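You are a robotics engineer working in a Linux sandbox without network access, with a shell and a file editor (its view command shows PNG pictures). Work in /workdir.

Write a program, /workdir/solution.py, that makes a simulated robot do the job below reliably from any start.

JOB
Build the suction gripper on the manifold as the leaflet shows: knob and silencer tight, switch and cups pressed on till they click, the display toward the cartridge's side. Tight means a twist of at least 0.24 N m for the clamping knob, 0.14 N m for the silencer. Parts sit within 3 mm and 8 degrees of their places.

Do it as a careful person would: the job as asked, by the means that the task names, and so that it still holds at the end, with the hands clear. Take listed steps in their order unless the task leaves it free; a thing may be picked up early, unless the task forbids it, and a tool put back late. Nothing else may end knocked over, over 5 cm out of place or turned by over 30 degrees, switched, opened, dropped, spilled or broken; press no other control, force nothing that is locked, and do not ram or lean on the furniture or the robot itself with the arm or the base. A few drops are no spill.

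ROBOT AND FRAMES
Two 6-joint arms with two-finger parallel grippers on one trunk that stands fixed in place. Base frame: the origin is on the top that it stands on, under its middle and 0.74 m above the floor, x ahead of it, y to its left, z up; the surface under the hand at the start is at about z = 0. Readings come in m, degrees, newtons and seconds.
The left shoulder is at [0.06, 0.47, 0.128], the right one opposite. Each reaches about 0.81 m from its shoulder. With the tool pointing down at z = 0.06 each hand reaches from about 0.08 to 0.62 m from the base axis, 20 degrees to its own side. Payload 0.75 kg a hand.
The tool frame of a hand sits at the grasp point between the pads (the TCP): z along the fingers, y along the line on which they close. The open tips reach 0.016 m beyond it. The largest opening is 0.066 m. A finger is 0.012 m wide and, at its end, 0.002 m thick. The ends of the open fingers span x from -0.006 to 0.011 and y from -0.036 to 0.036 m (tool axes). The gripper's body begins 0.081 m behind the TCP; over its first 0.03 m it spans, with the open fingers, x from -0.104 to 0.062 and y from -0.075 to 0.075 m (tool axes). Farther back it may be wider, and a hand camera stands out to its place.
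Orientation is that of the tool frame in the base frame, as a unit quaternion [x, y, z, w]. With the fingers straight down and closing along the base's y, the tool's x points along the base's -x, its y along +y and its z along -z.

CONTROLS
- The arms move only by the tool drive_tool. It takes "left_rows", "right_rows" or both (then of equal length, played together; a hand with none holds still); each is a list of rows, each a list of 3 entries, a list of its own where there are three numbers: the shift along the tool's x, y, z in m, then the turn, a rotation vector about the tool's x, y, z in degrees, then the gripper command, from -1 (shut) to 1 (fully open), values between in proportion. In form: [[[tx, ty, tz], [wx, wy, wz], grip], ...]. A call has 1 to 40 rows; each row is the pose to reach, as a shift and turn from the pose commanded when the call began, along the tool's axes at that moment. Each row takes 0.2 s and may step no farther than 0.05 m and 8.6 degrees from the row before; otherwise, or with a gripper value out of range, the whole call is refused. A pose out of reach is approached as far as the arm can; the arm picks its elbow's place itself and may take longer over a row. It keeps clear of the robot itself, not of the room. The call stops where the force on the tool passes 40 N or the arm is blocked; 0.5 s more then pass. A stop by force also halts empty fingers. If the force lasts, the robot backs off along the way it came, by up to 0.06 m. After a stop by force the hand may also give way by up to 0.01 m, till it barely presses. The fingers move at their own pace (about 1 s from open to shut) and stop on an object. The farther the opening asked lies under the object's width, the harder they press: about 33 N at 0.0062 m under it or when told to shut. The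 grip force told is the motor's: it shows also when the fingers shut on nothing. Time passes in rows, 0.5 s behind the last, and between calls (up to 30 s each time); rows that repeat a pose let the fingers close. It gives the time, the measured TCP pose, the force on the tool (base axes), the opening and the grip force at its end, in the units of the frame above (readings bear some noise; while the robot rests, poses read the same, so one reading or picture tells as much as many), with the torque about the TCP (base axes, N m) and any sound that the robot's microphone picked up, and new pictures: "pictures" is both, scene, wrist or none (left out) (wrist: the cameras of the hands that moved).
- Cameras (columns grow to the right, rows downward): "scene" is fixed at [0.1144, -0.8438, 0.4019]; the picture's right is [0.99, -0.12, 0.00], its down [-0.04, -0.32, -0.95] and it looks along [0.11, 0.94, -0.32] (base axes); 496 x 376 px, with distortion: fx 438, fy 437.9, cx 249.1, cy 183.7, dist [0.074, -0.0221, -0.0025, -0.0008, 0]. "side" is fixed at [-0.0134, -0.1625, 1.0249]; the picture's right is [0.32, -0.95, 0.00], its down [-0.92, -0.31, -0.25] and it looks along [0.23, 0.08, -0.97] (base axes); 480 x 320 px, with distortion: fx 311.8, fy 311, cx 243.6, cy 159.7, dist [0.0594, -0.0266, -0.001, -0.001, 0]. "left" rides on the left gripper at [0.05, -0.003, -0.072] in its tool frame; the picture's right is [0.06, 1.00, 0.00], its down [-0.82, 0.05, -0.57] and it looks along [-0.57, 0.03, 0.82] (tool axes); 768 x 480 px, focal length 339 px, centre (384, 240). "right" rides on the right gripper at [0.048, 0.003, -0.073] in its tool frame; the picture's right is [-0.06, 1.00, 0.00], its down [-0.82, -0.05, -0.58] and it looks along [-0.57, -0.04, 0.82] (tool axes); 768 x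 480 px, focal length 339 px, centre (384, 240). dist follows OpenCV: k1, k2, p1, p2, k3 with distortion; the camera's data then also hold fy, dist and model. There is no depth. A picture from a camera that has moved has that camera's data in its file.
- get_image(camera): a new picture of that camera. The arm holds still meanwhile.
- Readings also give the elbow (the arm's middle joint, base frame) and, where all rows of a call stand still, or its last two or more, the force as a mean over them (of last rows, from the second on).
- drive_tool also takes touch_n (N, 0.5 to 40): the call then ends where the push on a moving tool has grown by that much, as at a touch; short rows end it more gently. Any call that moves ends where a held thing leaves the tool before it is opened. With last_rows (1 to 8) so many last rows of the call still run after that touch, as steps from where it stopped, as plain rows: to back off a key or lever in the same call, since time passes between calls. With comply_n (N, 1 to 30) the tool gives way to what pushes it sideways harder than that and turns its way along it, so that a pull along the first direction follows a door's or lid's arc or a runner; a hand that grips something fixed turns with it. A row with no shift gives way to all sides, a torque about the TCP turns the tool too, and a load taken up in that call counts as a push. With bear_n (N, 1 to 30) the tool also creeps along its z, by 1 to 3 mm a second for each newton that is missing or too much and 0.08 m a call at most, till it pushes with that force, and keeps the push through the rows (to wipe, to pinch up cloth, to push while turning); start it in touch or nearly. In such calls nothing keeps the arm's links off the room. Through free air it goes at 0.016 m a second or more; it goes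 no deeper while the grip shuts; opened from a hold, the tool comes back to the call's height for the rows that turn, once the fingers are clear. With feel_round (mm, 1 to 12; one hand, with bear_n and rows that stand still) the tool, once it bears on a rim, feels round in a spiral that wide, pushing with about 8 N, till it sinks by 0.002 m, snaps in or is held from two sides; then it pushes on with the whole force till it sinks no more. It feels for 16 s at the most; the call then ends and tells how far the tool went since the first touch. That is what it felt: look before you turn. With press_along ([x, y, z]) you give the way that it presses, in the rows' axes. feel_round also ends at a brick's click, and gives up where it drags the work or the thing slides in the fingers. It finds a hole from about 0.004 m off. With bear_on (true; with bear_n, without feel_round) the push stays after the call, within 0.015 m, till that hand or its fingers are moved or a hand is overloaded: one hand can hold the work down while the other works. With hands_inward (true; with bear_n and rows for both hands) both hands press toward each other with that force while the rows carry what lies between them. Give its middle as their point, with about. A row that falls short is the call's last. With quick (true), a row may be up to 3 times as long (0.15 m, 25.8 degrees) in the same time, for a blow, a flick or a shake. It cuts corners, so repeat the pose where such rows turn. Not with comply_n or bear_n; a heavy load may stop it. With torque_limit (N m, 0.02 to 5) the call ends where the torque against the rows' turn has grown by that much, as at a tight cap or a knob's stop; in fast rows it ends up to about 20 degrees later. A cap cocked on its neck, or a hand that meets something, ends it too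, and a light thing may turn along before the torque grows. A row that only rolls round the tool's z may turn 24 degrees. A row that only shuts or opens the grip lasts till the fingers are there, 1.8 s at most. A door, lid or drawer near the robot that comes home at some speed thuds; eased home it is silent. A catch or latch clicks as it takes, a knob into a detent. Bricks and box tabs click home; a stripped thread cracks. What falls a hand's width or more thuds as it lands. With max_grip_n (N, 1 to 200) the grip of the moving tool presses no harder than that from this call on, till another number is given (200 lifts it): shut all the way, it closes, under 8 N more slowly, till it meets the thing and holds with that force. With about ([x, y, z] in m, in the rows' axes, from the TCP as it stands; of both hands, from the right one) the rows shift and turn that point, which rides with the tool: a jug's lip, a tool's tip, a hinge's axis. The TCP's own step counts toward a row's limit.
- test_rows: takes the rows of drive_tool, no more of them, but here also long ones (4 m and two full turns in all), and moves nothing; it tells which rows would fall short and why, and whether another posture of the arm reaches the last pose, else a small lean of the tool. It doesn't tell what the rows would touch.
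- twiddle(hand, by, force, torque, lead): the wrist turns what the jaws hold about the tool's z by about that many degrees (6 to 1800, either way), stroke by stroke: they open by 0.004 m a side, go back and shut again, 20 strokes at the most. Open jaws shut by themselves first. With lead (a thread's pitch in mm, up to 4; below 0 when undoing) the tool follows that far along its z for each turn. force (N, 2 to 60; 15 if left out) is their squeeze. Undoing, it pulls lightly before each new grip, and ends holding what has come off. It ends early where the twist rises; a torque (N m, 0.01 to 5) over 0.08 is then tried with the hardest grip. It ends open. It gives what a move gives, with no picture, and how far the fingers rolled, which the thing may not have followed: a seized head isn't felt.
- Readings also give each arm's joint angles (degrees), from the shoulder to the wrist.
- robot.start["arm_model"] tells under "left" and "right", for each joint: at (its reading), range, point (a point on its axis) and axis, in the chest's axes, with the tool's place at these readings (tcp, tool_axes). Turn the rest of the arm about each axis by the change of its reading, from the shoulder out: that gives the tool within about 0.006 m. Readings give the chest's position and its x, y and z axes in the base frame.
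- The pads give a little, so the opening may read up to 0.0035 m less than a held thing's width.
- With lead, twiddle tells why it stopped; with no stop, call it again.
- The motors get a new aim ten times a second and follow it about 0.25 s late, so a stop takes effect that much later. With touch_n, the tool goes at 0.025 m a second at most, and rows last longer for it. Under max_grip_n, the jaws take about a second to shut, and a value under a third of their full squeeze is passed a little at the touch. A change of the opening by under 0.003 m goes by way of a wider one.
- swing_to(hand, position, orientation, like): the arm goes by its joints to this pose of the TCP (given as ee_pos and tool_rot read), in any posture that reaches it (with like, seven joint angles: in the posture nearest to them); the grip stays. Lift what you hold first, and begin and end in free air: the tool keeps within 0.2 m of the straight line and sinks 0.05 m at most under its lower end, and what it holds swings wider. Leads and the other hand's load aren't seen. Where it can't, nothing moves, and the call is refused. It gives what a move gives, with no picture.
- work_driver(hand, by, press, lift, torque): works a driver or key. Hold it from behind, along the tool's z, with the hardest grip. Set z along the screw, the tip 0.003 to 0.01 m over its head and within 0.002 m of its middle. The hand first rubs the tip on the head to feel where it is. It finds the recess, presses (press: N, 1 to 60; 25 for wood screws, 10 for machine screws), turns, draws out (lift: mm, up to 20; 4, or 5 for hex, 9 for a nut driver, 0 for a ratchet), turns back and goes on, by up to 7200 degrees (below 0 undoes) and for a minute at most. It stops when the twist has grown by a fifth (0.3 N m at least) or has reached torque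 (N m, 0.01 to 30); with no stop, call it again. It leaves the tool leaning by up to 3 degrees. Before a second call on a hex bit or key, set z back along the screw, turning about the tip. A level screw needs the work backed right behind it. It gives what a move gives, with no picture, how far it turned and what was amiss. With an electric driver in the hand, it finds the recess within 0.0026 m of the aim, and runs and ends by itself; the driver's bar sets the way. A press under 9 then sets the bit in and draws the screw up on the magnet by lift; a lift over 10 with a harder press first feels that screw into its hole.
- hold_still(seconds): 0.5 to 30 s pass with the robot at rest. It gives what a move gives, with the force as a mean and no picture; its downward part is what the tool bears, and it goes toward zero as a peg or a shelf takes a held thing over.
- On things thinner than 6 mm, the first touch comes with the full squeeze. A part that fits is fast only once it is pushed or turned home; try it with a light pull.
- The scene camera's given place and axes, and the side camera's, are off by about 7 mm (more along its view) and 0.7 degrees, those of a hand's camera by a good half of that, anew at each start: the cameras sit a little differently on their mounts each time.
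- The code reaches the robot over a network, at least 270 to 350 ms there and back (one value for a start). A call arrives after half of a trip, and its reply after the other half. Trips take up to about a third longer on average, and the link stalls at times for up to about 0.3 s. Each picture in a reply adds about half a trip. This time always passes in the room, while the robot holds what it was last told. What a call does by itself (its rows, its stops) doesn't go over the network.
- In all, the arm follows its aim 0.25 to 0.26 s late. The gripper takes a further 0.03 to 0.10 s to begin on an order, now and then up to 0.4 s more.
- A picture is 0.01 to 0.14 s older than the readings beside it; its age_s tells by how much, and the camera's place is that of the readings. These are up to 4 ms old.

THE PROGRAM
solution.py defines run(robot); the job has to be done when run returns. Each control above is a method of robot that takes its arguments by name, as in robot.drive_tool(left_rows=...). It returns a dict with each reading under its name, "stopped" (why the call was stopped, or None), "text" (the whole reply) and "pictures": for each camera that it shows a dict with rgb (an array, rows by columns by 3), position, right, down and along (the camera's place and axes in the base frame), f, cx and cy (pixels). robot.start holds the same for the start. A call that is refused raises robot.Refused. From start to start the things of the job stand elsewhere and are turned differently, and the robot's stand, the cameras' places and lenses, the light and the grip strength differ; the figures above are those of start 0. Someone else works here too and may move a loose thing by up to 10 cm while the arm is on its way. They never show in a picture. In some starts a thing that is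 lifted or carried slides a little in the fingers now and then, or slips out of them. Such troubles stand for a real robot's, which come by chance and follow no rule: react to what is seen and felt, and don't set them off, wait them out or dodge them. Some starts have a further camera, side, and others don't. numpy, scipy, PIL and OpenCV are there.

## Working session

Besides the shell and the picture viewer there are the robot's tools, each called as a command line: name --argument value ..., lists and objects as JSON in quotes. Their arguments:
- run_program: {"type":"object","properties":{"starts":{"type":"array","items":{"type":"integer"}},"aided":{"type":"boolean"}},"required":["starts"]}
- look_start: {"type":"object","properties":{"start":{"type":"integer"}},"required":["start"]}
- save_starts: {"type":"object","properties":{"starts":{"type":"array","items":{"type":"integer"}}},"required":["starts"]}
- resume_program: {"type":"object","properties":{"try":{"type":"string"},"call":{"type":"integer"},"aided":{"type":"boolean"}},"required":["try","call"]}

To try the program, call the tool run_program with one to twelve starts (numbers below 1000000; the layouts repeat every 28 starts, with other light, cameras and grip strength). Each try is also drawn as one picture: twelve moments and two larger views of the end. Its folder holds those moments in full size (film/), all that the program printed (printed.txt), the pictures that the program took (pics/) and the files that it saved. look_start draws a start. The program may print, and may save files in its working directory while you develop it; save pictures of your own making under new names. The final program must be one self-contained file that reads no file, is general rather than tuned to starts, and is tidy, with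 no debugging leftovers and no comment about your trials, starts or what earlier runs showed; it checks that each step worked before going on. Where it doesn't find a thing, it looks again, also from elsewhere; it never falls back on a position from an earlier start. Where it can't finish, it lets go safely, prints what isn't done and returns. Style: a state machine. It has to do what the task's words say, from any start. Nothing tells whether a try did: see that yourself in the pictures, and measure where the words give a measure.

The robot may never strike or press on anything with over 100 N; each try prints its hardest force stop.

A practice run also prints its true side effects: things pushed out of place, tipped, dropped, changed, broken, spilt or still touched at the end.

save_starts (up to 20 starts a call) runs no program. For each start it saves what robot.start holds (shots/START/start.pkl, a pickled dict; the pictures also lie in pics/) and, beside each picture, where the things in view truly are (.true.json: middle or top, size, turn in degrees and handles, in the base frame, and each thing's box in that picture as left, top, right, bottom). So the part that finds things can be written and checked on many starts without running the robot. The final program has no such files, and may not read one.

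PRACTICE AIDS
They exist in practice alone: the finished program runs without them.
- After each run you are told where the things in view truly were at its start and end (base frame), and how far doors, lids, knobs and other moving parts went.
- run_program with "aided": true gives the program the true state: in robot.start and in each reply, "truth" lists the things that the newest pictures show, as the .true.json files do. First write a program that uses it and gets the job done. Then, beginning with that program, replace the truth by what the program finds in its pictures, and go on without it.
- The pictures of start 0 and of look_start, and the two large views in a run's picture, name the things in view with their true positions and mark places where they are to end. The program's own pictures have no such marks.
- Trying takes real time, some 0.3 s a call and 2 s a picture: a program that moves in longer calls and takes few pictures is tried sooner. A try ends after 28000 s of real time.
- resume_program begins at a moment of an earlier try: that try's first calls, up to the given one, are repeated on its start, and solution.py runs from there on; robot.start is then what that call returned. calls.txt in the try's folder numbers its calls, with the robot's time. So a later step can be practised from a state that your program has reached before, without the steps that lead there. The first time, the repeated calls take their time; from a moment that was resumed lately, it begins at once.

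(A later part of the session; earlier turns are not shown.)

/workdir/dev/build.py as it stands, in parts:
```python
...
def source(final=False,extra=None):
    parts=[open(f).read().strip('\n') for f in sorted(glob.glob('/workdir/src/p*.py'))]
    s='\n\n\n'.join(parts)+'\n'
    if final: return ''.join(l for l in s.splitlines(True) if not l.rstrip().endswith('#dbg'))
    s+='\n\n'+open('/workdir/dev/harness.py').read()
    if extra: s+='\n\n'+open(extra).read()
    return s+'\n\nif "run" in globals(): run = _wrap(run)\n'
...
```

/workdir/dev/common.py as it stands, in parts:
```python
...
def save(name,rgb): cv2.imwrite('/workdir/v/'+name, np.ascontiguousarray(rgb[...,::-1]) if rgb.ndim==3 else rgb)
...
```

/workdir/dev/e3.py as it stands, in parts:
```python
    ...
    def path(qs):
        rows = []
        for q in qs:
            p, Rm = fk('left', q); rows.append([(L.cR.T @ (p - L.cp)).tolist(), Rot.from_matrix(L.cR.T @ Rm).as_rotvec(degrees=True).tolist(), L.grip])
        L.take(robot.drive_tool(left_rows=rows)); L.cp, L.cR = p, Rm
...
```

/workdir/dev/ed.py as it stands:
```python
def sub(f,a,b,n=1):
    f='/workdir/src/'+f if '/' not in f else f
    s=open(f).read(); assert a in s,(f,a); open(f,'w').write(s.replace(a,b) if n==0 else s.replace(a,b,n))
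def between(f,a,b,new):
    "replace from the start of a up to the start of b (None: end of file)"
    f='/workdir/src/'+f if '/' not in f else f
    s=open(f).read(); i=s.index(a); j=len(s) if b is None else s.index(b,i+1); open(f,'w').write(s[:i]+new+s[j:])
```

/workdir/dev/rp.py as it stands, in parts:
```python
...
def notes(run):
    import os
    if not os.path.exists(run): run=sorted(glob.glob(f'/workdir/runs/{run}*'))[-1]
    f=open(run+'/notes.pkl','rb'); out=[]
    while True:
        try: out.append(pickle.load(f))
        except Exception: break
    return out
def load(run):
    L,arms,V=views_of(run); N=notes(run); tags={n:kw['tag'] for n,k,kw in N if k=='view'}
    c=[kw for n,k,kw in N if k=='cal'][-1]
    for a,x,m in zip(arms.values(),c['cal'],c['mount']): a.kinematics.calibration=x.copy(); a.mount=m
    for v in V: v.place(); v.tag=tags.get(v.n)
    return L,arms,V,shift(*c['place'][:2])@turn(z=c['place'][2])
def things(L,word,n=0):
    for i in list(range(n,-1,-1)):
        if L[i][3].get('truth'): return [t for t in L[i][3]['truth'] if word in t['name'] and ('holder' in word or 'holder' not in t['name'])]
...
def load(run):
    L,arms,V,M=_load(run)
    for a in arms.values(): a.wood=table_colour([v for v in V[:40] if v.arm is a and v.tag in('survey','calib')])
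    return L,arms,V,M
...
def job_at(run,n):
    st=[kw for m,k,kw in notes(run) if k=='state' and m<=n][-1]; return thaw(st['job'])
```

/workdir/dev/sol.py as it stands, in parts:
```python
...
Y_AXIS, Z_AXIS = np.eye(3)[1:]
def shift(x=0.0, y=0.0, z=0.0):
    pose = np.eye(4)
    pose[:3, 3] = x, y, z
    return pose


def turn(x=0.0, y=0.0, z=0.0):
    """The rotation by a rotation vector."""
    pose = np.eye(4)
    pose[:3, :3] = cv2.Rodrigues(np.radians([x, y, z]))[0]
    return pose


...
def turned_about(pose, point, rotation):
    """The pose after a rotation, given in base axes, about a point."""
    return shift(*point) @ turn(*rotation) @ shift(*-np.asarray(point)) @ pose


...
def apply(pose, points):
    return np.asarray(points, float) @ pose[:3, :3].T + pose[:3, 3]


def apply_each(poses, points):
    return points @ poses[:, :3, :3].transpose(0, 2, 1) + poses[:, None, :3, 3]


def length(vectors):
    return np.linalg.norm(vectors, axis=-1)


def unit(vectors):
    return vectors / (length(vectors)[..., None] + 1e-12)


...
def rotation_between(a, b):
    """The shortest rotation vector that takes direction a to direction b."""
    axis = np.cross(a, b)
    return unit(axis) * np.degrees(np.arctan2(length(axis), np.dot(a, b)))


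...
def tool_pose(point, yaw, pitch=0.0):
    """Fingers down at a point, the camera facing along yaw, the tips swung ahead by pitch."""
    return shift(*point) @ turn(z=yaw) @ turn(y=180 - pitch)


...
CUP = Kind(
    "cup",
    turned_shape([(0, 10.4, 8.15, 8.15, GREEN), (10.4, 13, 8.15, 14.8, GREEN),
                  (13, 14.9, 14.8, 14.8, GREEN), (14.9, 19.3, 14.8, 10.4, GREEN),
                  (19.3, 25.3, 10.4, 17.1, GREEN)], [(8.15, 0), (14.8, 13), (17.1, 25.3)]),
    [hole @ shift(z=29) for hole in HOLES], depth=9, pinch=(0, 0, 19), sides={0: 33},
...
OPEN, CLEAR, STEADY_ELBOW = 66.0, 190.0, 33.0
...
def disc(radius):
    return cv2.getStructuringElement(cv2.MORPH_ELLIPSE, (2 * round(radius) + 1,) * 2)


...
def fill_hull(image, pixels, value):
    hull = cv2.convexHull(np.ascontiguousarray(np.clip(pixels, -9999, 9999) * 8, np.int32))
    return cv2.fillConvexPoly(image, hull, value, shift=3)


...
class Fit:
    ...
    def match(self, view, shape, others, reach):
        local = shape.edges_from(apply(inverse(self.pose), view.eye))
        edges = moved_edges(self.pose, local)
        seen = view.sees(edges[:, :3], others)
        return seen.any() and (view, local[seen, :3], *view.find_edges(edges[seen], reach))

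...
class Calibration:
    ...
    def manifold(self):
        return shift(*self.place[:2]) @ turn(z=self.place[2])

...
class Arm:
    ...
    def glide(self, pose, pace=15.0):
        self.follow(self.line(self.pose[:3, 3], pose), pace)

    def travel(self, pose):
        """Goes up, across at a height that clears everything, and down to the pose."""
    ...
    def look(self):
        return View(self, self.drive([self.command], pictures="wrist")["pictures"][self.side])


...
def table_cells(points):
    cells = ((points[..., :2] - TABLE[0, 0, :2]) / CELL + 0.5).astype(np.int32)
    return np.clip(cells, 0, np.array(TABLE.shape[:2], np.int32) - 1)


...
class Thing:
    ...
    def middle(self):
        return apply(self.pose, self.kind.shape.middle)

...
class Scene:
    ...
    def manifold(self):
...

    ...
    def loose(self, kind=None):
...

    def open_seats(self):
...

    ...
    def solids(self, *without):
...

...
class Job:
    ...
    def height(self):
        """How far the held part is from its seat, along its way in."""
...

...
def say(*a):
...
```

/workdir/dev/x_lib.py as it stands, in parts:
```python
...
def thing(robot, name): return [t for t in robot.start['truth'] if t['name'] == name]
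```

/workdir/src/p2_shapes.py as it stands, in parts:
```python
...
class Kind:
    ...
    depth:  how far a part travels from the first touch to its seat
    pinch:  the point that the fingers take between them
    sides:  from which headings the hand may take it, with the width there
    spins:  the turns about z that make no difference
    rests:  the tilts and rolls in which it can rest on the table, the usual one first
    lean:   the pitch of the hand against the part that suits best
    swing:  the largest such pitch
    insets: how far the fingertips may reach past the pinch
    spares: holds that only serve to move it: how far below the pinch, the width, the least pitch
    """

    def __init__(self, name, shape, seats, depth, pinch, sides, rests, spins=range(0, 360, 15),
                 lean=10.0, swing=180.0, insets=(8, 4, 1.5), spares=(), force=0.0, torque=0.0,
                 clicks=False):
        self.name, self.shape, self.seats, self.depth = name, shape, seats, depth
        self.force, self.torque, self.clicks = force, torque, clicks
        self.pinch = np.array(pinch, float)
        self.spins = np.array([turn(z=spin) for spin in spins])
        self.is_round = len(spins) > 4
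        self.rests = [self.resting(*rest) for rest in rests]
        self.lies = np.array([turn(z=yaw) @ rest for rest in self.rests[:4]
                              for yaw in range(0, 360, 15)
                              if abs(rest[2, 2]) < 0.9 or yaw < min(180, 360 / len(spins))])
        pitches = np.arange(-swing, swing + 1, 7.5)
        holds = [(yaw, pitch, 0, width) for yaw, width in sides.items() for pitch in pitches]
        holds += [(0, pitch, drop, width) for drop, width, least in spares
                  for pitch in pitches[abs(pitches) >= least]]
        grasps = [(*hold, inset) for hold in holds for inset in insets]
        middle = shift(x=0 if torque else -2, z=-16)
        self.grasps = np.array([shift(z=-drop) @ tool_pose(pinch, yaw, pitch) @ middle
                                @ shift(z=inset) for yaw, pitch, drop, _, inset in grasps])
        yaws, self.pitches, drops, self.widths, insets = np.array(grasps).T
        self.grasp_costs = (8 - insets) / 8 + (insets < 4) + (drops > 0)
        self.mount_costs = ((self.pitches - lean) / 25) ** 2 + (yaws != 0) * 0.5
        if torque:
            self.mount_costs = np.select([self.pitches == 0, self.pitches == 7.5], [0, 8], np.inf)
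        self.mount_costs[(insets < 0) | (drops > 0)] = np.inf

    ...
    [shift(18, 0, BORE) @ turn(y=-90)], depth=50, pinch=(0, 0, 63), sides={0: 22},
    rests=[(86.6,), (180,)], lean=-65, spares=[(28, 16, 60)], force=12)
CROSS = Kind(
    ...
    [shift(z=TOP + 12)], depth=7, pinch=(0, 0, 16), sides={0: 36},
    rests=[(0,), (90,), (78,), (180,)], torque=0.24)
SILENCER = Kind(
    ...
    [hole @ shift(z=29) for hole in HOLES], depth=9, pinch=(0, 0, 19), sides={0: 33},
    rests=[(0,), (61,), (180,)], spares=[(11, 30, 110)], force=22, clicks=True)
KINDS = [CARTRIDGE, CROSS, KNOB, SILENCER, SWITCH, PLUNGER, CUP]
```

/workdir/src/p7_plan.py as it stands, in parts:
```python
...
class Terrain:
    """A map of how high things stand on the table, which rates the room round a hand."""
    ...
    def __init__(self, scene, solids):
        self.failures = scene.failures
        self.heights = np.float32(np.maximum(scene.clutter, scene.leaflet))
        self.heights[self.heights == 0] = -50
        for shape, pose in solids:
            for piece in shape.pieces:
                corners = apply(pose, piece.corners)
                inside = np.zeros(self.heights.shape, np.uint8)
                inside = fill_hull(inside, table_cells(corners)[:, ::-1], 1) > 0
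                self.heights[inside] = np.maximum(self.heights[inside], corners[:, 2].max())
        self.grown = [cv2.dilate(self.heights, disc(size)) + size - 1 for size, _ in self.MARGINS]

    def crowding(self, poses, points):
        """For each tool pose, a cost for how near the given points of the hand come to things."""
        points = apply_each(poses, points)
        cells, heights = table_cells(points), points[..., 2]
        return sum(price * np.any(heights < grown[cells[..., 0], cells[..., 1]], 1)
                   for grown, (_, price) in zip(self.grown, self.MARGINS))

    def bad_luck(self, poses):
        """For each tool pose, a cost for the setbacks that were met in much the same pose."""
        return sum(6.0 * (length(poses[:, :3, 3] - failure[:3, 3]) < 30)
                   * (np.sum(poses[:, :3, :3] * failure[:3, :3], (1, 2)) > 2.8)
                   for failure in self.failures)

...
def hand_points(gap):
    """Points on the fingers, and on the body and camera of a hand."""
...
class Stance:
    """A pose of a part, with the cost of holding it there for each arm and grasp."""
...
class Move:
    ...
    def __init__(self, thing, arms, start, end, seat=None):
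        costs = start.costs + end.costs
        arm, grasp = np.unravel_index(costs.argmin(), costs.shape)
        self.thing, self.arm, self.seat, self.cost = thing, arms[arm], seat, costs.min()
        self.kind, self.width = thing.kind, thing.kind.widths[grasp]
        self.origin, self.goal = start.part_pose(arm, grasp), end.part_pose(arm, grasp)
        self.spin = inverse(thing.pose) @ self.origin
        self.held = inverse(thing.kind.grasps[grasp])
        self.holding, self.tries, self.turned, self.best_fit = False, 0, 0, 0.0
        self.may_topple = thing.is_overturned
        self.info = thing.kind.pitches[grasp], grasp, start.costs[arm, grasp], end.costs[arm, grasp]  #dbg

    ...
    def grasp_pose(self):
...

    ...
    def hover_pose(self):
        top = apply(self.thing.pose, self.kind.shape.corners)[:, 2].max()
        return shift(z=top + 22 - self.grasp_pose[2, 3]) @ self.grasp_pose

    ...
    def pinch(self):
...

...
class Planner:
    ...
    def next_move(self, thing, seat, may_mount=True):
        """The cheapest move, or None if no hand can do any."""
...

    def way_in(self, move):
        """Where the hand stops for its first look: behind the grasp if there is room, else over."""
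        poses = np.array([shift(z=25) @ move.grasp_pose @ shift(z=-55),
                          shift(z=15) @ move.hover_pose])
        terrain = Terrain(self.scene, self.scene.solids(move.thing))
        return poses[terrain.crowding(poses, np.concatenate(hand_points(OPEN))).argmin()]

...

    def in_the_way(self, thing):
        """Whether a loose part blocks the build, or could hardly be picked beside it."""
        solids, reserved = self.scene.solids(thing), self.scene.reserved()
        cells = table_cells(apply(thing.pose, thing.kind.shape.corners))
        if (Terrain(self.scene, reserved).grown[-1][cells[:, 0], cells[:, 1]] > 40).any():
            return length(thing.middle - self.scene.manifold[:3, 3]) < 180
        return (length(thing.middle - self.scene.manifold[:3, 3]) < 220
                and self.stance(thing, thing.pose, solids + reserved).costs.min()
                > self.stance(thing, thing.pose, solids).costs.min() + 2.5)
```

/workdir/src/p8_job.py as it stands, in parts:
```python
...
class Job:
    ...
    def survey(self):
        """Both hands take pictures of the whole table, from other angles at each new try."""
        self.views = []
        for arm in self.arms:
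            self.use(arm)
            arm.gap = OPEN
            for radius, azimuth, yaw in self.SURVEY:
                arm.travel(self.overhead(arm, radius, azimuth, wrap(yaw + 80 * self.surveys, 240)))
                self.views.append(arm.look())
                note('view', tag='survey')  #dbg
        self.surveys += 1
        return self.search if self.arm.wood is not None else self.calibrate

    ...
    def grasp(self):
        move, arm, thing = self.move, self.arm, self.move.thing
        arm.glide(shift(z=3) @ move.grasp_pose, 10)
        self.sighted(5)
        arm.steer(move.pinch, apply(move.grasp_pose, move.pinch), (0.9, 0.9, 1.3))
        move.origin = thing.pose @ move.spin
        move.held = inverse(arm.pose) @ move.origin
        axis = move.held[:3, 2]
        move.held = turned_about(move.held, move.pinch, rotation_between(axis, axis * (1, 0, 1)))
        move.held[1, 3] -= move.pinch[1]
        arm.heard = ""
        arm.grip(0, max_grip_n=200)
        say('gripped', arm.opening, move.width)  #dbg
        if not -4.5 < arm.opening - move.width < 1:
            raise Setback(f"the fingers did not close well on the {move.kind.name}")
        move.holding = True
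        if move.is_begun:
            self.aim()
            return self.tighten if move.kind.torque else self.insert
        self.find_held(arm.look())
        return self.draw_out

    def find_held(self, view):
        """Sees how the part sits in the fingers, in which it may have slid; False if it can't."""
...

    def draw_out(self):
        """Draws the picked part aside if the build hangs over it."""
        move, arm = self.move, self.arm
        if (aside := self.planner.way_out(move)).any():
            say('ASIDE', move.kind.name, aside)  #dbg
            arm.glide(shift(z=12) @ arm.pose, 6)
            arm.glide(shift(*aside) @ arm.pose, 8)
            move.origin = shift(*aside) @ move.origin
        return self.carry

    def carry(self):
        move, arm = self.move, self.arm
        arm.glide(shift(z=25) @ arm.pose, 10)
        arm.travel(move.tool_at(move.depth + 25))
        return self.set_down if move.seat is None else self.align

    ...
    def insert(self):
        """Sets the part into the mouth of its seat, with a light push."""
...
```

```bash
cd /workdir && grep -h PLAN runs/03[34]_*/dbg.txt | awk '{for(i=1;i<=NF;i++) if($i=="cost" && $(i+1)>30) print}' | cut -c1-200 | head; cat > /tmp/e.py <<'EOF'
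import sys; sys.path.insert(0,'/workdir/dev')
from ed import *
sub('p7_plan.py','''        self.heights[self.heights == 0] = -50
''','''        self.undersides = np.where(self.heights == 0, np.inf, 0)
        self.heights[self.heights == 0] = -50
''')
sub('p7_plan.py','''corners[:, 2].max())
        self.grown''','''corners[:, 2].max())
                self.undersides[inside] = np.minimum(self.undersides[inside], corners[:, 2].min())
        self.grown''')
between('p7_plan.py','''        """For each tool pose, a cost for how near the given''','    def bad_luck','''        """For each tool pose, a cost for points of the hand that are near, under or in things."""
        points = apply_each(poses, points)
        cells, heights = tuple(np.moveaxis(table_cells(points), -1, 0)), points[..., 2]
        depths = (self.heights[cells] - heights) * (heights > self.undersides[cells] - 3)
        return 3 * depths.max(1, initial=0) + sum(
            price * np.any(heights < grown[cells], 1)
            for grown, (_, price) in zip(self.grown, self.MARGINS))

''')
sub('p7_plan.py','''        self.may_topple = thing.is_overturned
''','''        self.may_topple, self.aside = thing.is_overturned, np.zeros(3)
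''')
sub('p7_plan.py','''        return shift(z=top + 22 - self.grasp_pose[2, 3]) @ self.grasp_pose''','''        return shift(*self.aside[:2], top + 22 - self.grasp_pose[2, 3]) @ self.grasp_pose''')
between('p7_plan.py','    def way_in','    def in_the_way','''    def way_aside(self, move):
        """The level shift, mostly none, from a grasp to where the hand can go up and down."""
        shifts = np.arange(-60, 61, 10)[:, None] * unit(np.cross(move.grasp_pose[:3, 1], Z_AXIS))
        poses = np.array([shift(*aside[:2], 25) @ move.grasp_pose for aside in shifts])
        points = np.concatenate([apply(move.held, move.kind.shape.corners),
                                 *hand_points(move.width + Stance.PLAY)])
        costs = Terrain(self.scene, self.scene.solids(move.thing)).crowding(poses, points)
        return shifts[(costs + 10 * shifts.any(1) + length(shifts) / 5).argmin()]

    def way_in(self, move):
        """Where the hand stops for its first look: behind the grasp if there is room, else over."""
        poses = np.array([shift(*move.aside[:2], 25) @ move.grasp_pose @ shift(z=-55),
                          shift(z=15) @ move.hover_pose])
        terrain = Terrain(self.scene, self.scene.solids(move.thing))
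        return poses[terrain.crowding(poses, np.concatenate(hand_points(OPEN))).argmin()]

''')
sub('p8_job.py','''        arm.gap = OPEN
        arm.travel(self.planner.way_in(move))''','''        arm.gap, move.aside = OPEN, self.planner.way_aside(move)
        move.aside.any() and say('ASIDE', move.kind.name, move.aside)  #dbg
        arm.travel(self.planner.way_in(move))''')
sub('p8_job.py','''        arm.glide(shift(z=3) @ move.grasp_pose, 10)
''','''        if move.aside.any():
            arm.glide(shift(*move.aside[:2], 3) @ move.grasp_pose, 10)
        arm.glide(shift(z=3) @ move.grasp_pose, 10)
''')
sub('p8_job.py','''        self.find_held(arm.look())
        return self.draw_out
''','''        self.find_held(arm.look())
        self.draw_out()
        return self.carry
''')
between('p8_job.py','    def draw_out','    def carry','''    def draw_out(self):
        """Brings the hand out the way it came, if it has reached in under the build."""
        move, arm = self.move, self.arm
        if move.aside.any() and length(arm.pose[:3, 3] - move.grasp_pose[:3, 3]) < 15:
            arm.glide(shift(z=10) @ arm.pose, 6)
            arm.glide(shift(*move.aside) @ arm.pose, 8)
            move.origin, move.aside = shift(*move.aside) @ move.origin, np.zeros(3)

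''')
EOF
python3 /tmp/e.py; python3 dev/build.py >/dev/null; cat > dev/t63.py <<'EOF'
from rp import *
import sys
for run,n in (('037_start58',1064),('037_start71',825),('037_start71',953),('036_start67',None),('036_start65',None)):
    if n is None:
        import re
        ns=[int(re.match(r'\[(\d+)',l).group(1)) for l in open(f'/workdir/runs/{run}/dbg.txt') if 'PLAN' in l and float(l.split('cost ')[1].split()[0])>40][:1]
    else: ns=[n]
    for n in ns:
        job=job_at(run,n); sc=job.scene; kind,number=sc.open_seats()[0]
        for t in sc.loose(kind):
            m=job.planner.next_move(t,number)
            if m is None: print(run,n,kind.name,t.middle,None); continue
            print(run,n,kind.name,(t.middle-sc.manifold[:3,3]).round(),m.arm.side,m.seat,round(m.cost,1),np.round(m.info,1),'toolz',m.grasp_pose[:3,2].round(2),'aside',job.planner.way_aside(m).round())
EOF
cd dev && time python3 t63.py
```

```text
[167 356s] PLAN cartridge left seat 0 cost 46.7 [-67.5   46.    44.84   1.86] from [238.09 283.46   8.98] to [446.72   1.41  39.3 ]
[141 315s] PLAN cartridge left seat 0 cost 46.93 [-67.5   46.    45.07   1.86] from [336.16 305.89  10.38] to [447.92   2.3   39.3 ]
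[114 270s] PLAN cartridge left seat 0 cost 46.83 [-67.5   46.    44.76   2.07] from [323.57 -15.35   9.49] to [346.14  99.28  39.3 ]
[507 992s] PLAN plunger right seat 3 cost 31.07 [-30.    62.    25.7    5.37] from [  92.66 -353.19   24.63] to [279.23  52.14  58.  ]
[112 266s] PLAN cartridge left seat 0 cost 45.72 [-67.5   45.    44.14   1.58] from [323.91 -15.47   8.66] to [345.49  99.79  39.3 ]
[170 364s] PLAN cartridge left seat 0 cost 46.75 [-67.5   46.    44.9    1.86] from [235.08 283.61   9.5 ] to [446.01   2.11  39.3 ]
[505 969s] PLAN plunger right seat 3 cost 31.02 [-30.    62.    25.64   5.38] from [  92.44 -353.18   24.64] to [278.91  52.29  58.  ]
037_start58 1064 cup [-70.  35.  14.] left None 363.2 [-60.   50.  353.4   1.8] toolz [ 0.23  0.09 -0.97] aside [-10.  59.  -0.]
037_start71 825 plunger [-77. -29.   8.] left None 66.6 [-97.5  35.   52.1   1.9] toolz [ 0.24 -0.11 -0.96] aside [-0. -0.  0.]
037_start71 953 cup [ -41. -380.   11.] right None 7.1 [ 0. 72.  0.  0.] toolz [-0.  0. -1.] aside [ 0.  0. -0.]
037_start71 953 cup [-253.   11.   13.] left 0 0.1 [ 7.5 75.   0.   0. ] toolz [ 0.03 -0.13 -0.99] aside [ 0. -0.  0.]
037_start71 953 cup [  48. -324.   10.] left 0 6.2 [45.  91.   2.6  3.6] toolz [ 0.35 -0.61 -0.71] aside [ 0. -0.  0.]
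037_start71 953 cup [  35. -148.   12.] left 0 3.3 [37.5 87.   1.6  1.7] toolz [ 0.36  0.18 -0.91] aside [-0. -0.  0.]
036_start65 729 plunger [ 6. 33. 76.] left None 109.5 [ 75.  104.   94.5   1.9] toolz [-0.26  0.22 -0.94] aside [ 0.  0. -0.]
real	0m7.166s
user	0m6.903s
sys	0m0.277s
```

```bash
cd /workdir && cat > /tmp/e.py <<'EOF'
import sys; sys.path.insert(0,'/workdir/dev')
from ed import *
between('p7_plan.py','class Terrain','    def bad_luck','''def layer_bits(heights):
    """The bit that stands for the 5 mm layer at each height."""
    return 1 << np.clip(heights / 5, 0, 60).astype(np.int64)


class Terrain:
    """A map of how high things stand and which layers they fill; it rates the room round a hand."""

    MARGINS = ((1, 40.0), (3, 3.0), (6, 0.7))

    def __init__(self, scene, solids):
        self.failures = scene.failures
        self.heights = np.float32(np.maximum(scene.clutter, scene.leaflet))
        self.layers = layer_bits(self.heights) - 1
        self.heights[self.heights == 0] = -50
        for shape, pose in solids:
            for piece in shape.pieces:
                corners = apply(pose, piece.corners)
                low, high = corners[:, 2].min(), corners[:, 2].max()
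                inside = np.zeros(self.heights.shape, np.uint8)
                inside = fill_hull(inside, table_cells(corners)[:, ::-1], 1) > 0
                self.heights[inside] = np.maximum(self.heights[inside], high)
                self.layers[inside] |= 2 * layer_bits(high) - layer_bits(low)
        self.grown = [cv2.dilate(self.heights, disc(size)) + size - 1 for size, _ in self.MARGINS]

    def crowding(self, poses, points):
        """For each tool pose, a cost for points of the hand that are near, under or in things."""
        points = apply_each(poses, points)
        cells, heights = tuple(np.moveaxis(table_cells(points), -1, 0)), points[..., 2]
        clashes = np.count_nonzero(self.layers[cells] & layer_bits(heights), 1)
        return 10 * np.sqrt(clashes) + sum(price * np.any(heights < grown[cells], 1)
                                           for grown, (_, price) in zip(self.grown, self.MARGINS))

''')
EOF
python3 /tmp/e.py; python3 dev/build.py >/dev/null; cd dev && time python3 t63.py; cat > t64.py <<'EOF'
from rp import *
job=job_at('037_start58',1064); sc=job.scene; t=sc.loose(CUP)[0]; print(t.pose.round(2))
T=Terrain(sc,sc.solids(t)); c=table_cells(sc.manifold[:3,3]); 
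h=T.heights[c[0]-80:c[0]+50,c[1]-65:c[1]+65]; im=cv2.applyColorMap(np.clip(h*2+20,0,255).astype(np.uint8),cv2.COLORMAP_JET)[...,::-1].copy()
for p in table_cells(apply(t.pose,CUP.shape.corners))-c+(80,65): im[p[0],p[1]]=255
m=job.planner.next_move(t,3)
for p in table_cells(apply(m.grasp_pose,hand_points(47)[0]))-c+(80,65):
    if 0<=p[0]<130 and 0<=p[1]<130: im[p[0],p[1]]=0
im=cv2.resize(im[::-1,::-1],(480,480),interpolation=cv2.INTER_NEAREST)
L,arms,V,M=load('037_start58'); v=[v for v in V if 1064<=v.n<=1071][0]
save('a.png',np.hstack([im,v.rgb]))
EOF
python3 t64.py
```

```text
037_start58 1064 cup [-70.  35.  14.] left 3 65.6 [-22.5  64.   63.1   2.5] toolz [ 0.19 -0.55 -0.81] aside [-12.  38.  -0.]
037_start71 825 plunger [-77. -29.   8.] left None 71.0 [-97.5  35.   56.5   1.9] toolz [ 0.24 -0.11 -0.96] aside [-0. -0.  0.]
037_start71 953 cup [ -41. -380.   11.] right None 7.1 [ 0. 72.  0.  0.] toolz [-0.  0. -1.] aside [ 0.  0. -0.]
037_start71 953 cup [-253.   11.   13.] left 0 0.1 [ 7.5 75.   0.   0. ] toolz [ 0.03 -0.13 -0.99] aside [ 0. -0.  0.]
037_start71 953 cup [  48. -324.   10.] left 0 6.2 [45.  91.   2.6  3.6] toolz [ 0.35 -0.61 -0.71] aside [ 0. -0.  0.]
037_start71 953 cup [  35. -148.   12.] left 0 3.3 [37.5 87.   1.6  1.7] toolz [ 0.36  0.18 -0.91] aside [-0. -0.  0.]
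036_start65 729 plunger [ 6. 33. 76.] left 3 87.4 [37.5 88.  85.3  2.1] toolz [-0.74 -0.27 -0.62] aside [10.  1. -0.]
[[ -0.14  -0.95  -0.27 265.35]
 [  0.51  -0.3    0.81 120.81]
 [ -0.85  -0.02   0.52   7.81]
 [  0.     0.     0.     1.  ]]
real	0m4.436s
user	0m4.425s
sys	0m0.208s
```

View /workdir/v/a.png

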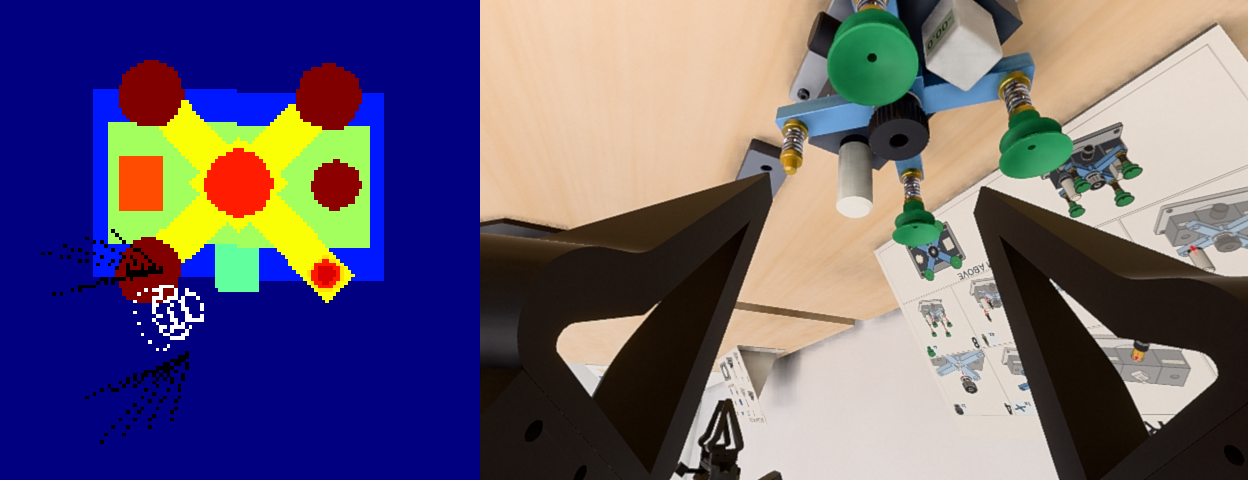

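```bash
cd /workdir; grep -n "STATE choose" runs/037_start58/dbg.txt | grep -E "\[106[0-9]"; python3 - <<'EOF'
import sys; sys.path.insert(0,'/workdir/dev')
from rp import *
print([(n,kw['name']) for n,k,kw in notes('037_start58') if k=='state' and 1060<=n<=1066])
print([(n,kw['name']) for n,k,kw in notes('037_start71') if k=='state' and 820<=n<=827])
EOF
python3 dev/build.py resume 037_start58 1064
```

```text
1046:[1064 2128s] STATE choose cup
[(1062, 'check'), (1064, 'choose'), (1064, 'reach')]
[(820, 'release'), (823, 'check'), (825, 'choose'), (825, 'reach')]
choose
2121 lines
```

resume_program --try "037_start58" --call 1064 --aided true

```text
start 58: the program ran to its end; ended at 2743 s after 281 calls; force stops 1, the hardest at 41 N; side effects: none; picture: runs/038_start58/film.png
truly, at the start (base frame, m): ejector cartridge middle [0.246, 0.332, 0.017], turned 81.0 degrees; cross plate middle [0.46, 0.344, 0.006], turned 78.0 degrees; spring plunger middle [0.251, 0.086, 0.025], turned 67.0 degrees; spring plunger middle [0.144, 0.202, 0.025], turned -128.0 degrees; spring plunger middle [0.107, -0.303, 0.025], turned -46.0 degrees; spring plunger middle [0.424, -0.119, 0.025], turned -152.0 degrees; clamping knob middle [0.089, 0.101, 0.014], turned -176.0 degrees; silencer middle [0.282, 0.485, 0.033], turned -41.0 degrees; vacuum switch middle [0.114, 0.026, 0.022], turned -95.0 degrees; suction cup middle [0.422, 0.21, 0.013], turned -17.0 degrees; suction cup middle [0.245, -0.286, 0.013], turned -131.0 degrees; suction cup middle [0.193, 0.044, 0.013], turned 49.0 degrees; suction cup middle [0.221, -0.161, 0.013], turned -59.0 degrees; fittings holder middle [0.177, 0.325, 0.012], turned -77.0 degrees; plunger holder middle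 [0.29, -0.14, 0.008], turned -90.0 degrees
truly, at the end (base frame, m): ejector cartridge middle [0.31, 0.1, 0.039], turned -90.0 degrees; cross plate middle [0.33, 0.1, 0.064], turned 45.0 degrees; spring plunger middle [0.377, 0.148, 0.082], turned 126.0 degrees; spring plunger middle [0.282, 0.051, 0.082], turned -10.0 degrees; spring plunger middle [0.378, 0.052, 0.082], turned 164.0 degrees; spring plunger middle [0.285, 0.143, 0.088], turned -36.0 degrees; clamping knob middle [0.33, 0.1, 0.084], turned -89.0 degrees; silencer middle [0.33, 0.047, 0.083], turned -111.0 degrees; vacuum switch middle [0.33, 0.153, 0.071], turned -90.0 degrees; suction cup middle [0.377, 0.148, 0.112], turned 13.0 degrees; suction cup middle [0.282, 0.051, 0.112], turned -69.0 degrees; suction cup middle [0.289, 0.137, 0.116], turned 147.0 degrees; suction cup middle [0.378, 0.052, 0.112], turned -75.0 degrees; fittings holder middle [0.176, 0.325, 0.012], turned -77.0 degrees; plunger holder middle [0.29, -0.14, 0.008], turned -90.0 degrees
Setback: stopped in row 1 (left hand): the force on the tool passed its limit at 41 N (the readings are from after the stop); the commanded pose is now the measured one.
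Setback: the cup is not in its seat.
Setback: the cup is not where it was.
Not done: cup 3 of 4 is not mounted.
```

```bash
cd /workdir && grep -v "steer" runs/038_start58/dbg.txt | cut -c1-200 | head -90
```

```text
[0 2128s] STATE choose cup
[0 2128s] PLAN cup left seat 3 cost 65.59 [-22.5   64.    63.08   2.52] from [261.96 131.03  14.44] to [282.58  48.67  99.  ]
[0 2128s] STATE reach cup
[0 2128s] ASIDE cup [-12.08  38.13  -0.  ]
[4 2135s] sight cup 0.97 0.98 54 [0.   4.57 0.  ] [ 0.22 -3.61 -2.01 -0.02 -0.01 -0.55]
[7 2140s] sight cup 0.97 1.0 54 [ 1.71 -1.71  0.  ] [-1.04  1.61  0.59 -0.01  0.   -2.51]
[7 2140s] STATE grasp cup
[10 2145s] sight cup 0.98 1.0 54 [ 0.47 -0.95  0.  ] [-1.2   1.08  0.58 -0.02 -0.   -3.86]
[11 2147s]    >> drive_tool stopped in row 1 (left hand): the force on the tool passed its limit at 41 N (the readings are from after the stop); the commanded pose is now the measured one
[11 2147s] SETBACK stopped in row 1 (left hand): the force on the tool passed its limit at 41 N (the readings are from after the stop); the commanded pose is now the measured one
[11 2147s] STATE recover cup
[16 2154s] STATE choose cup
[16 2154s] PLAN cup left seat 3 cost 69.0 [22.5 82.  68.1  0.9] from [262.12 132.03  13.61] to [282.58  48.67  99.  ]
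[16 2154s] STATE reach cup
[16 2154s] ASIDE cup [-11.46  38.32   0.  ]
[21 2165s] sight cup 0.93 0.98 80 [-1.14  1.14  0.  ] [-0.87  0.51 -1.98 -0.22 -0.08  1.28]
[24 2170s] sight cup 1.0 1.0 86 [0. 0. 0.] [ 0.13  0.32  0.58 -0.24 -0.08 -0.15]
[24 2170s] STATE grasp cup
[27 2176s] sight cup 0.99 0.88 91 [0. 0. 0.] [-0.12 -0.05  0.37 -0.27 -0.09 -0.33]
[35 2185s] gripped 31.3 33.0
[36 2186s] held 0.57 91 [ 0.3   2.31 -1.11 -2.96  4.64  3.23] open 31.3
[36 2186s]   truth cup [ 1.7 -1.6  0.3] yaw 73.0 tilt 63 mine 63.85
[38 2192s] STATE carry cup
[41 2201s] STATE align cup
[42 2202s] held 0.92 86 [ 0.41 -1.19  0.58 -1.64 -1.58  6.57] open 31.3
[42 2202s]   truth cup [-0.3 -0.3 -0.3] yaw -74.0 tilt 5 mine 4.81
[42 2202s] base 0.84 82 [ 0.76 -0.82  0.02  0.13 -0.05  0.01] [0.83 0.84 0.61 0.31 0.84]
[44 2205s] held 0.93 86 [-0.13 -0.03  0.24 -0.2  -0.21  0.84] open 31.3
[44 2205s]   truth cup [-1.   0.1 -0.2] yaw -69.0 tilt 1 mine 0.84
[44 2205s] base 0.85 73 [ 0.71 -0.58  0.18  0.12  0.06 -0.  ] [0.85 0.85 0.56 0.44 0.85]
[46 2208s] aligned [ 0.54 -0.19 12.76  0.59 -0.47 -0.5 ] F [ 1.  -0.8  0.3] open 31.3
[46 2208s] STATE insert cup
[47 2210s] pushed 9.8 2.0 [-0.09  0.22  0.64  0.6   1.12 -0.51] F [-0.9  0.9  1.4] open 31.3
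[47 2210s] STATE press cup
[48 2211s]    >> drive_tool heard: snap
[48 2211s] pushed 3.0 0.0 [ 0.42  0.48  0.03  0.63  1.28 -0.51] F [-1.2  3.4  4. ] open 31.3
[48 2211s] STATE release cup
[49 2212s] eased [ 0.87  0.49  0.14  0.6   1.13 -0.51] F [ 1.5 -1.4 -0.5] open 31.3
[50 2214s] let go [ 1.24  0.2   0.46  0.58  0.97 -0.51] F [ 1.  -0.3  0.3] open 47.3
[51 2216s] STATE check cup
[53 2218s] cross 0.93 46 [ 0.27 -0.36 -0.04  0.   -0.05  0.5 ]
[53 2218s] in seat cup 0.97 74 [ 1.02 -0.97  0.16 -0.05  0.01 -0.  ]
[53 2218s] TRUTH cup [ 0.2 -1.   0.3] yaw -69.0 tilt 0 mine 0.0
[53 2218s] STATE choose cup
[53 2218s] STATE review None
[55 2222s] in seat cup 0.92 94 [-1.   -1.03 -0.16 -0.02 -0.1   0.  ]
[55 2222s] in seat cup 0.95 98 [-0.02 -2.09 -0.58 -0.11 -0.07  0.  ]
[55 2222s] in seat cross plate 0.92 106 [-0.27 -0.6   0.24 -0.09  0.08  0.59]
[55 2222s] in seat switch 0.85 99 [ 0.13  0.6   0.3  -0.22 -0.28  0.48]
[55 2222s] in seat silencer 0.87 95 [-0.12  0.48  0.65 -0.11  0.07 -0.  ]
[55 2222s] in seat plunger 0.87 31 [-1.   -0.68 -0.49 -0.04 -0.02 -0.  ]
[55 2222s] in seat cartridge 0.92 13 [ 0.21  0.23 -0.39 -0.   -0.   -0.05]
[55 2222s] in seat plunger 0.94 16 [ 0.19 -0.49  0.85  0.04  0.01  0.  ]
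[55 2222s] in seat knob 0.71 139 [-0.28 -0.54 -0.33 -0.13  0.02 -0.  ]
[55 2222s] in seat plunger 0.57 33 [0.21 0.25 0.04 0.   0.01 0.  ]
[55 2222s] in seat plunger 0.66 32 [ 0.22 -0.5   0.38 -0.03 -0.01 -0.  ]
[55 2222s] in seat cup 0.94 101 [-0.42 -2.58 -0.43 -0.02  0.01 -0.  ]
[55 2222s] in seat cup 0.2 88 [-1.61  1.09 -0.92  0.05 -0.01  0.  ]
[57 2227s] in seat cup 0.96 68 [ 0.53 -0.05 -0.47 -0.14 -0.13  0.  ]
[57 2227s] in seat cup 0.95 103 [ 0.87  0.   -0.08 -0.06 -0.16  0.  ]
[57 2227s] in seat cross plate 0.89 85 [-0.15  0.23  0.02 -0.18  0.02  0.35]
[57 2227s] in seat switch 1.0 79 [-0.45  1.05 -0.2   0.07 -0.13 -0.51]
[57 2227s] in seat silencer 0.78 113 [ 0.33  0.16 -0.12 -0.06 -0.1  -0.  ]
[57 2227s] in seat plunger 0.75 33 [ 0.72 -0.29 -0.04  0.03 -0.02  0.  ]
[57 2227s] in seat cartridge 0.91 51 [ 0.3  -0.26 -1.94 -0.   -0.03  0.53]
[57 2227s] in seat plunger 0.71 35 [ 0.05  0.48 -0.05  0.02 -0.01 -0.  ]
[57 2227s] in seat knob 0.57 71 [ 0.34  0.21 -0.81  0.05  0.01  0.  ]
[57 2227s] in seat plunger 0.22 43 [-0.26 -0.85  0.42 -0.04  0.02 -0.  ]
[57 2227s] in seat plunger 0.93 30 [ 0.07 -0.1   0.09 -0.02 -0.03  0.  ]
[57 2227s] in seat cup 0.98 54 [-0.23 -0.17  0.67 -0.11  0.    0.  ]
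[57 2227s] in seat cup 0.35 84 [ 0.67 -0.81 -1.85  0.07 -0.03 -0.  ]
[59 2231s] in seat cup 0.98 100 [ 2.24  0.27 -1.02 -0.   -0.17 -0.  ]
[59 2231s] in seat cup 0.97 103 [ 2.37 -0.48 -0.58 -0.07 -0.11  0.  ]
[59 2231s] in seat cross plate 0.88 129 [-0.57 -0.73  0.43 -0.05  0.04  0.37]
[59 2231s] in seat switch 0.0 5 [-0.32 -0.92 -0.5   0.03  0.    0.22]
[59 2231s] in seat silencer 0.81 70 [-0.04 -0.13  0.52 -0.08 -0.05  0.  ]
[59 2231s] in seat plunger 0.37 22 [ 0.36 -0.07  0.47  0.    0.   -0.  ]
[59 2231s] in seat cartridge 0.72 52 [-0.11 -0.93 -1.04 -0.   -0.03 -0.35]
[59 2231s] in seat plunger 1.0 24 [-0.23 -0.67  0.64  0.02  0.03 -0.  ]
[59 2231s] in seat knob 0.84 139 [-0.29 -0.33 -0.23  0.09  0.01  0.  ]
[59 2231s] in seat plunger 0.41 32 [-0.17  0.09 -0.05 -0.01  0.02  0.  ]
[59 2231s] in seat plunger 0.82 44 [ 0.27 -1.28  0.6   0.    0.02  0.  ]
[59 2231s] in seat cup 0.94 85 [ 1.47 -1.46  0.05  0.11 -0.2   0.  ]
[59 2231s] in seat cup 0.18 103 [-0.17 -0.9  -0.06 -0.03  0.02  0.  ]
[59 2231s] SETBACK the cup is not in its seat
[59 2231s] STATE recover None
[62 2235s] STATE look_near None
[71 2258s] seat search cup 0.19 344 -0.03
[71 2258s]   find cup 0.69 [326.24 129.8   87.87]
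[71 2258s]   find cup 0.53 [308.69 147.86  85.42]
```

```bash
cd /workdir; cat > /tmp/e.py <<'EOF'
import sys; sys.path.insert(0,'/workdir/dev')
from ed import *
sub('p2_shapes.py','''    spares: holds that only serve to move it: how far below the pinch, the width, the least pitch
''','''    spares: holds that only serve to move it: how far below the pinch, the width there, the
            roll toward a hold from end to end, and the least and largest pitch
''')
between('p2_shapes.py','        holds = [(yaw, pitch, 0, width)','        self.mount_costs = ((','''        holds = [(yaw, pitch, 0, 0, width) for yaw, width in sides.items() for pitch in pitches]
        holds += [(0, pitch, either, drop, width) for drop, width, roll, least, most in spares
                  for either in {roll, -roll} for pitch in pitches if least <= abs(pitch) <= most]
        grasps = [(*hold, inset) for hold in holds for inset in insets]
        self.grasps = np.array([
            shift(*self.pinch - Z_AXIS * drop) @ turn(x=roll) @ tool_pose((0, 0, 0), yaw, pitch)
            @ shift(x=0 if torque else -2, z=inset - 16)
            for yaw, pitch, roll, drop, _, inset in grasps])
        yaws, self.pitches, self.rolls, drops, self.widths, insets = np.array(grasps).T
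        self.grasp_costs = (8 - insets) / 8 + (insets < 4) + (drops > 0) + 5 * (self.rolls != 0)
''')
sub('p2_shapes.py','spares=[(28, 16, 60)]','spares=[(28, 16, 0, 60, 180)]')
sub('p2_shapes.py','''rests=[(0,), (90,), (78,), (180,)], torque=0.24)''','''rests=[(0,), (90,), (78,), (180,)], spares=[(2, 29, 90, 0, 0)], torque=0.24)''')
sub('p2_shapes.py','''rests=[(0,), (61,), (180,)], spares=[(11, 30, 110)], force=22, clicks=True)''','''rests=[(0,), (61,), (180,)], spares=[(11, 30, 0, 110, 180), (4, 33, 61, 0, 60)], force=22,
    clicks=True)''')
sub('p7_plan.py','''        self.may_topple, self.aside = thing.is_overturned, np.zeros(3)
''','''        self.by_ends, self.aside = thing.kind.rolls[grasp] != 0, np.zeros(3)
        self.may_topple = thing.is_overturned or self.by_ends
''')
sub('p8_job.py','''        axis = move.held[:3, 2]
        move.held = turned_about(move.held, move.pinch, rotation_between(axis, axis * (1, 0, 1)))
        move.held[1, 3] -= move.pinch[1]
''','''        if not move.by_ends:
            squaring = rotation_between(move.held[:3, 2], move.held[:3, 2] * (1, 0, 1))
            move.held = shift(y=-move.pinch[1]) @ turned_about(move.held, move.pinch, squaring)
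''')
sub('p8_job.py','''        if not -4.5 < arm.opening - move.width < 1:''','''        if not (-11 if move.by_ends else -4.5) < arm.opening - move.width < 1:''')
EOF
python3 /tmp/e.py; grep -n -A6 "def tool_pose" src/*.py; python3 dev/build.py >/dev/null; grep -E "PLAN knob|DROP knob" runs/036_start60/dbg.txt | head -4; grep -E "PLAN cup|SETBACK" runs/035_start63/dbg.txt | tail -16 | cut -c1-180
```

```text
src/p1_geom.py:75:def tool_pose(point, yaw, pitch=0.0):
src/p1_geom.py-76-    """Fingers down at a point, the camera facing along yaw, the tips swung ahead by pitch."""
src/p1_geom.py-77-    return shift(*point) @ turn(z=yaw) @ turn(y=180 - pitch)
[209 455s] PLAN knob right seat 0 cost 0.22 [ 0.   72.    0.01  0.22] from [  22.77 -220.02   13.59] to [282.1   48.29  70.  ]
[226 489s] DROP knob [148.29 -91.29 189.75]
[237 515s] PLAN knob left seat None cost 52.07 [-37.5   57.    44.56   0.44] from [ 43.43 -44.68  17.34] to [242. 204.   0.]
[253 554s] PLAN knob left seat None cost 52.15 [37.5  87.   44.33  0.74] from [ 42.38 -44.34  16.63] to [242. 204.   0.]
[910 1761s] PLAN cup right seat 1 cost 0.07 [ 7.5  75.    0.03  0.04] from [ 124.15 -262.12   13.6 ] to [372.66 -45.95  99.  ]
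[936 1808s] PLAN cup left seat 2 cost 1.14 [22.5  81.    0.73  0.4 ] from [277.75 143.06  13.93] to [276.41  50.14  99.  ]
[965 1865s] PLAN cup right seat 3 cost 72.99 [-45.    56.    65.4    7.59] from [  85.97 -360.95   11.57] to [276.37 -46.    99.  ]
[970 1878s] SETBACK the cup is not where it was
[979 1899s] PLAN cup right seat 3 cost 258.79 [-37.5   59.   252.65   6.14] from [  93.11 -365.13   13.55] to [276.37 -46.    99.  ]
[983 1911s] SETBACK the right arm fell short of a pose
[988 1918s] PLAN cup right seat 3 cost 264.79 [-37.5   59.   258.65   6.14] from [  93.11 -365.13   13.55] to [276.37 -46.    99.  ]
[991 1923s] SETBACK the right arm fell short of a pose
[996 1930s] PLAN cup right seat 3 cost 270.79 [-37.5   59.   264.65   6.14] from [  93.11 -365.13   13.55] to [276.37 -46.    99.  ]
[999 1934s] SETBACK the right arm fell short of a pose
[1004 1941s] PLAN cup right seat 3 cost 276.79 [-37.5   59.   270.65   6.14] from [  93.11 -365.13   13.55] to [276.37 -46.    99.  ]
[1007 1945s] SETBACK the right arm fell short of a pose
[1012 1952s] PLAN cup right seat 3 cost 282.79 [-37.5   59.   276.65   6.14] from [  93.11 -365.13   13.55] to [276.37 -46.    99.  ]
[1015 1956s] SETBACK the right arm fell short of a pose
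[1020 1964s] PLAN cup right seat 3 cost 288.79 [-37.5   59.   282.65   6.14] from [  93.11 -365.13   13.55] to [276.37 -46.    99.  ]
[1023 1968s] SETBACK the right arm fell short of a pose
```

```bash
cd /workdir/dev && cat > t63.py <<'EOF'
from rp import *
import sys,time
for run,n in (('037_start58',1064),('036_start60',237),('035_start63',979)):
        job=job_at(run,n); sc=job.scene; kind,number=sc.open_seats()[0]
        for t in sc.loose(kind):
            t0=time.time(); m=job.planner.next_move(t,number)
            if m is None: print(run,n,kind.name,t.middle,None); continue
            print(run,n,kind.name,t.middle.round(),t.pose[:3,2].round(2),m.arm.side,m.seat,round(m.cost,1),np.round(m.info,1),'ends',m.by_ends,'toolz',m.grasp_pose[:3,2].round(2),'aside',job.planner.way_aside(m).round(),'goal',m.goal[:3,3].round(),m.goal[:3,2].round(2),round(time.time()-t0,1))
EOF
python3 t63.py
```

```text
037_start58 1064 cup [262. 131.  14.] [-0.27  0.81  0.52] left None 24.7 [  7.5 285.   10.7   6. ] ends True toolz [ 0.55  0.12 -0.82] aside [-20.  -1.   0.] goal [197. -90.   7.] [0.87 0.   0.48] 2.2
036_start60 237 knob [ 43. -45.  17.] [0.98 0.02 0.19] right None 84.9 [-30.   62.   75.6   2.1] ends False toolz [-0.76 -0.14 -0.64] aside [20. -1. -0.] goal [ 160. -226.    0.] [0. 0. 1.] 1.7
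035_start63 979 cup [  93. -365.   14.] [-0.91  0.41  0.06] right None 162.3 [-60.  209.  146.1   8.3] ends True toolz [-0.08 -0.67 -0.74] aside [ 0. -0.  0.] goal [ 191. -180.    7.] [0.87 0.   0.48] 2.1
```

```bash
cd /workdir && python3 dev/build.py resume 037_start58 1064
```

```text
choose
2125 lines
```

resume_program --try "037_start58" --call 1064 --aided true

```text
start 58: the program ran to its end; ended at 2269 s after 71 calls; force stops 0; side effects: none; picture: runs/039_start58/film.png
truly, at the start (base frame, m): ejector cartridge middle [0.246, 0.332, 0.017], turned 81.0 degrees; cross plate middle [0.46, 0.344, 0.006], turned 78.0 degrees; spring plunger middle [0.251, 0.086, 0.025], turned 67.0 degrees; spring plunger middle [0.144, 0.202, 0.025], turned -128.0 degrees; spring plunger middle [0.107, -0.303, 0.025], turned -46.0 degrees; spring plunger middle [0.424, -0.119, 0.025], turned -152.0 degrees; clamping knob middle [0.089, 0.101, 0.014], turned -176.0 degrees; silencer middle [0.282, 0.485, 0.033], turned -41.0 degrees; vacuum switch middle [0.114, 0.026, 0.022], turned -95.0 degrees; suction cup middle [0.422, 0.21, 0.013], turned -17.0 degrees; suction cup middle [0.245, -0.286, 0.013], turned -131.0 degrees; suction cup middle [0.193, 0.044, 0.013], turned 49.0 degrees; suction cup middle [0.221, -0.161, 0.013], turned -59.0 degrees; fittings holder middle [0.177, 0.325, 0.012], turned -77.0 degrees; plunger holder middle [0.29, -0.14, 0.008], turned -90.0 degrees
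truly, at the end (base frame, m): ejector cartridge middle [0.31, 0.1, 0.039], turned -90.0 degrees; cross plate middle [0.33, 0.1, 0.064], turned 45.0 degrees; spring plunger middle [0.378, 0.148, 0.082], turned 126.0 degrees; spring plunger middle [0.282, 0.052, 0.082], turned -11.0 degrees; spring plunger middle [0.378, 0.052, 0.082], turned 164.0 degrees; spring plunger middle [0.282, 0.148, 0.082], turned -32.0 degrees; clamping knob middle [0.33, 0.1, 0.084], turned -89.0 degrees; silencer middle [0.33, 0.047, 0.083], turned -111.0 degrees; vacuum switch middle [0.33, 0.153, 0.071], turned -90.0 degrees; suction cup middle [0.378, 0.148, 0.112], turned 13.0 degrees; suction cup middle [0.282, 0.052, 0.112], turned 62.0 degrees; suction cup middle [0.282, 0.148, 0.112], turned 150.0 degrees; suction cup middle [0.378, 0.052, 0.112], turned -75.0 degrees; fittings holder middle [0.176, 0.325, 0.012], turned -77.0 degrees; plunger holder middle [0.29, -0.14, 0.008], turned -90.0 degrees
```

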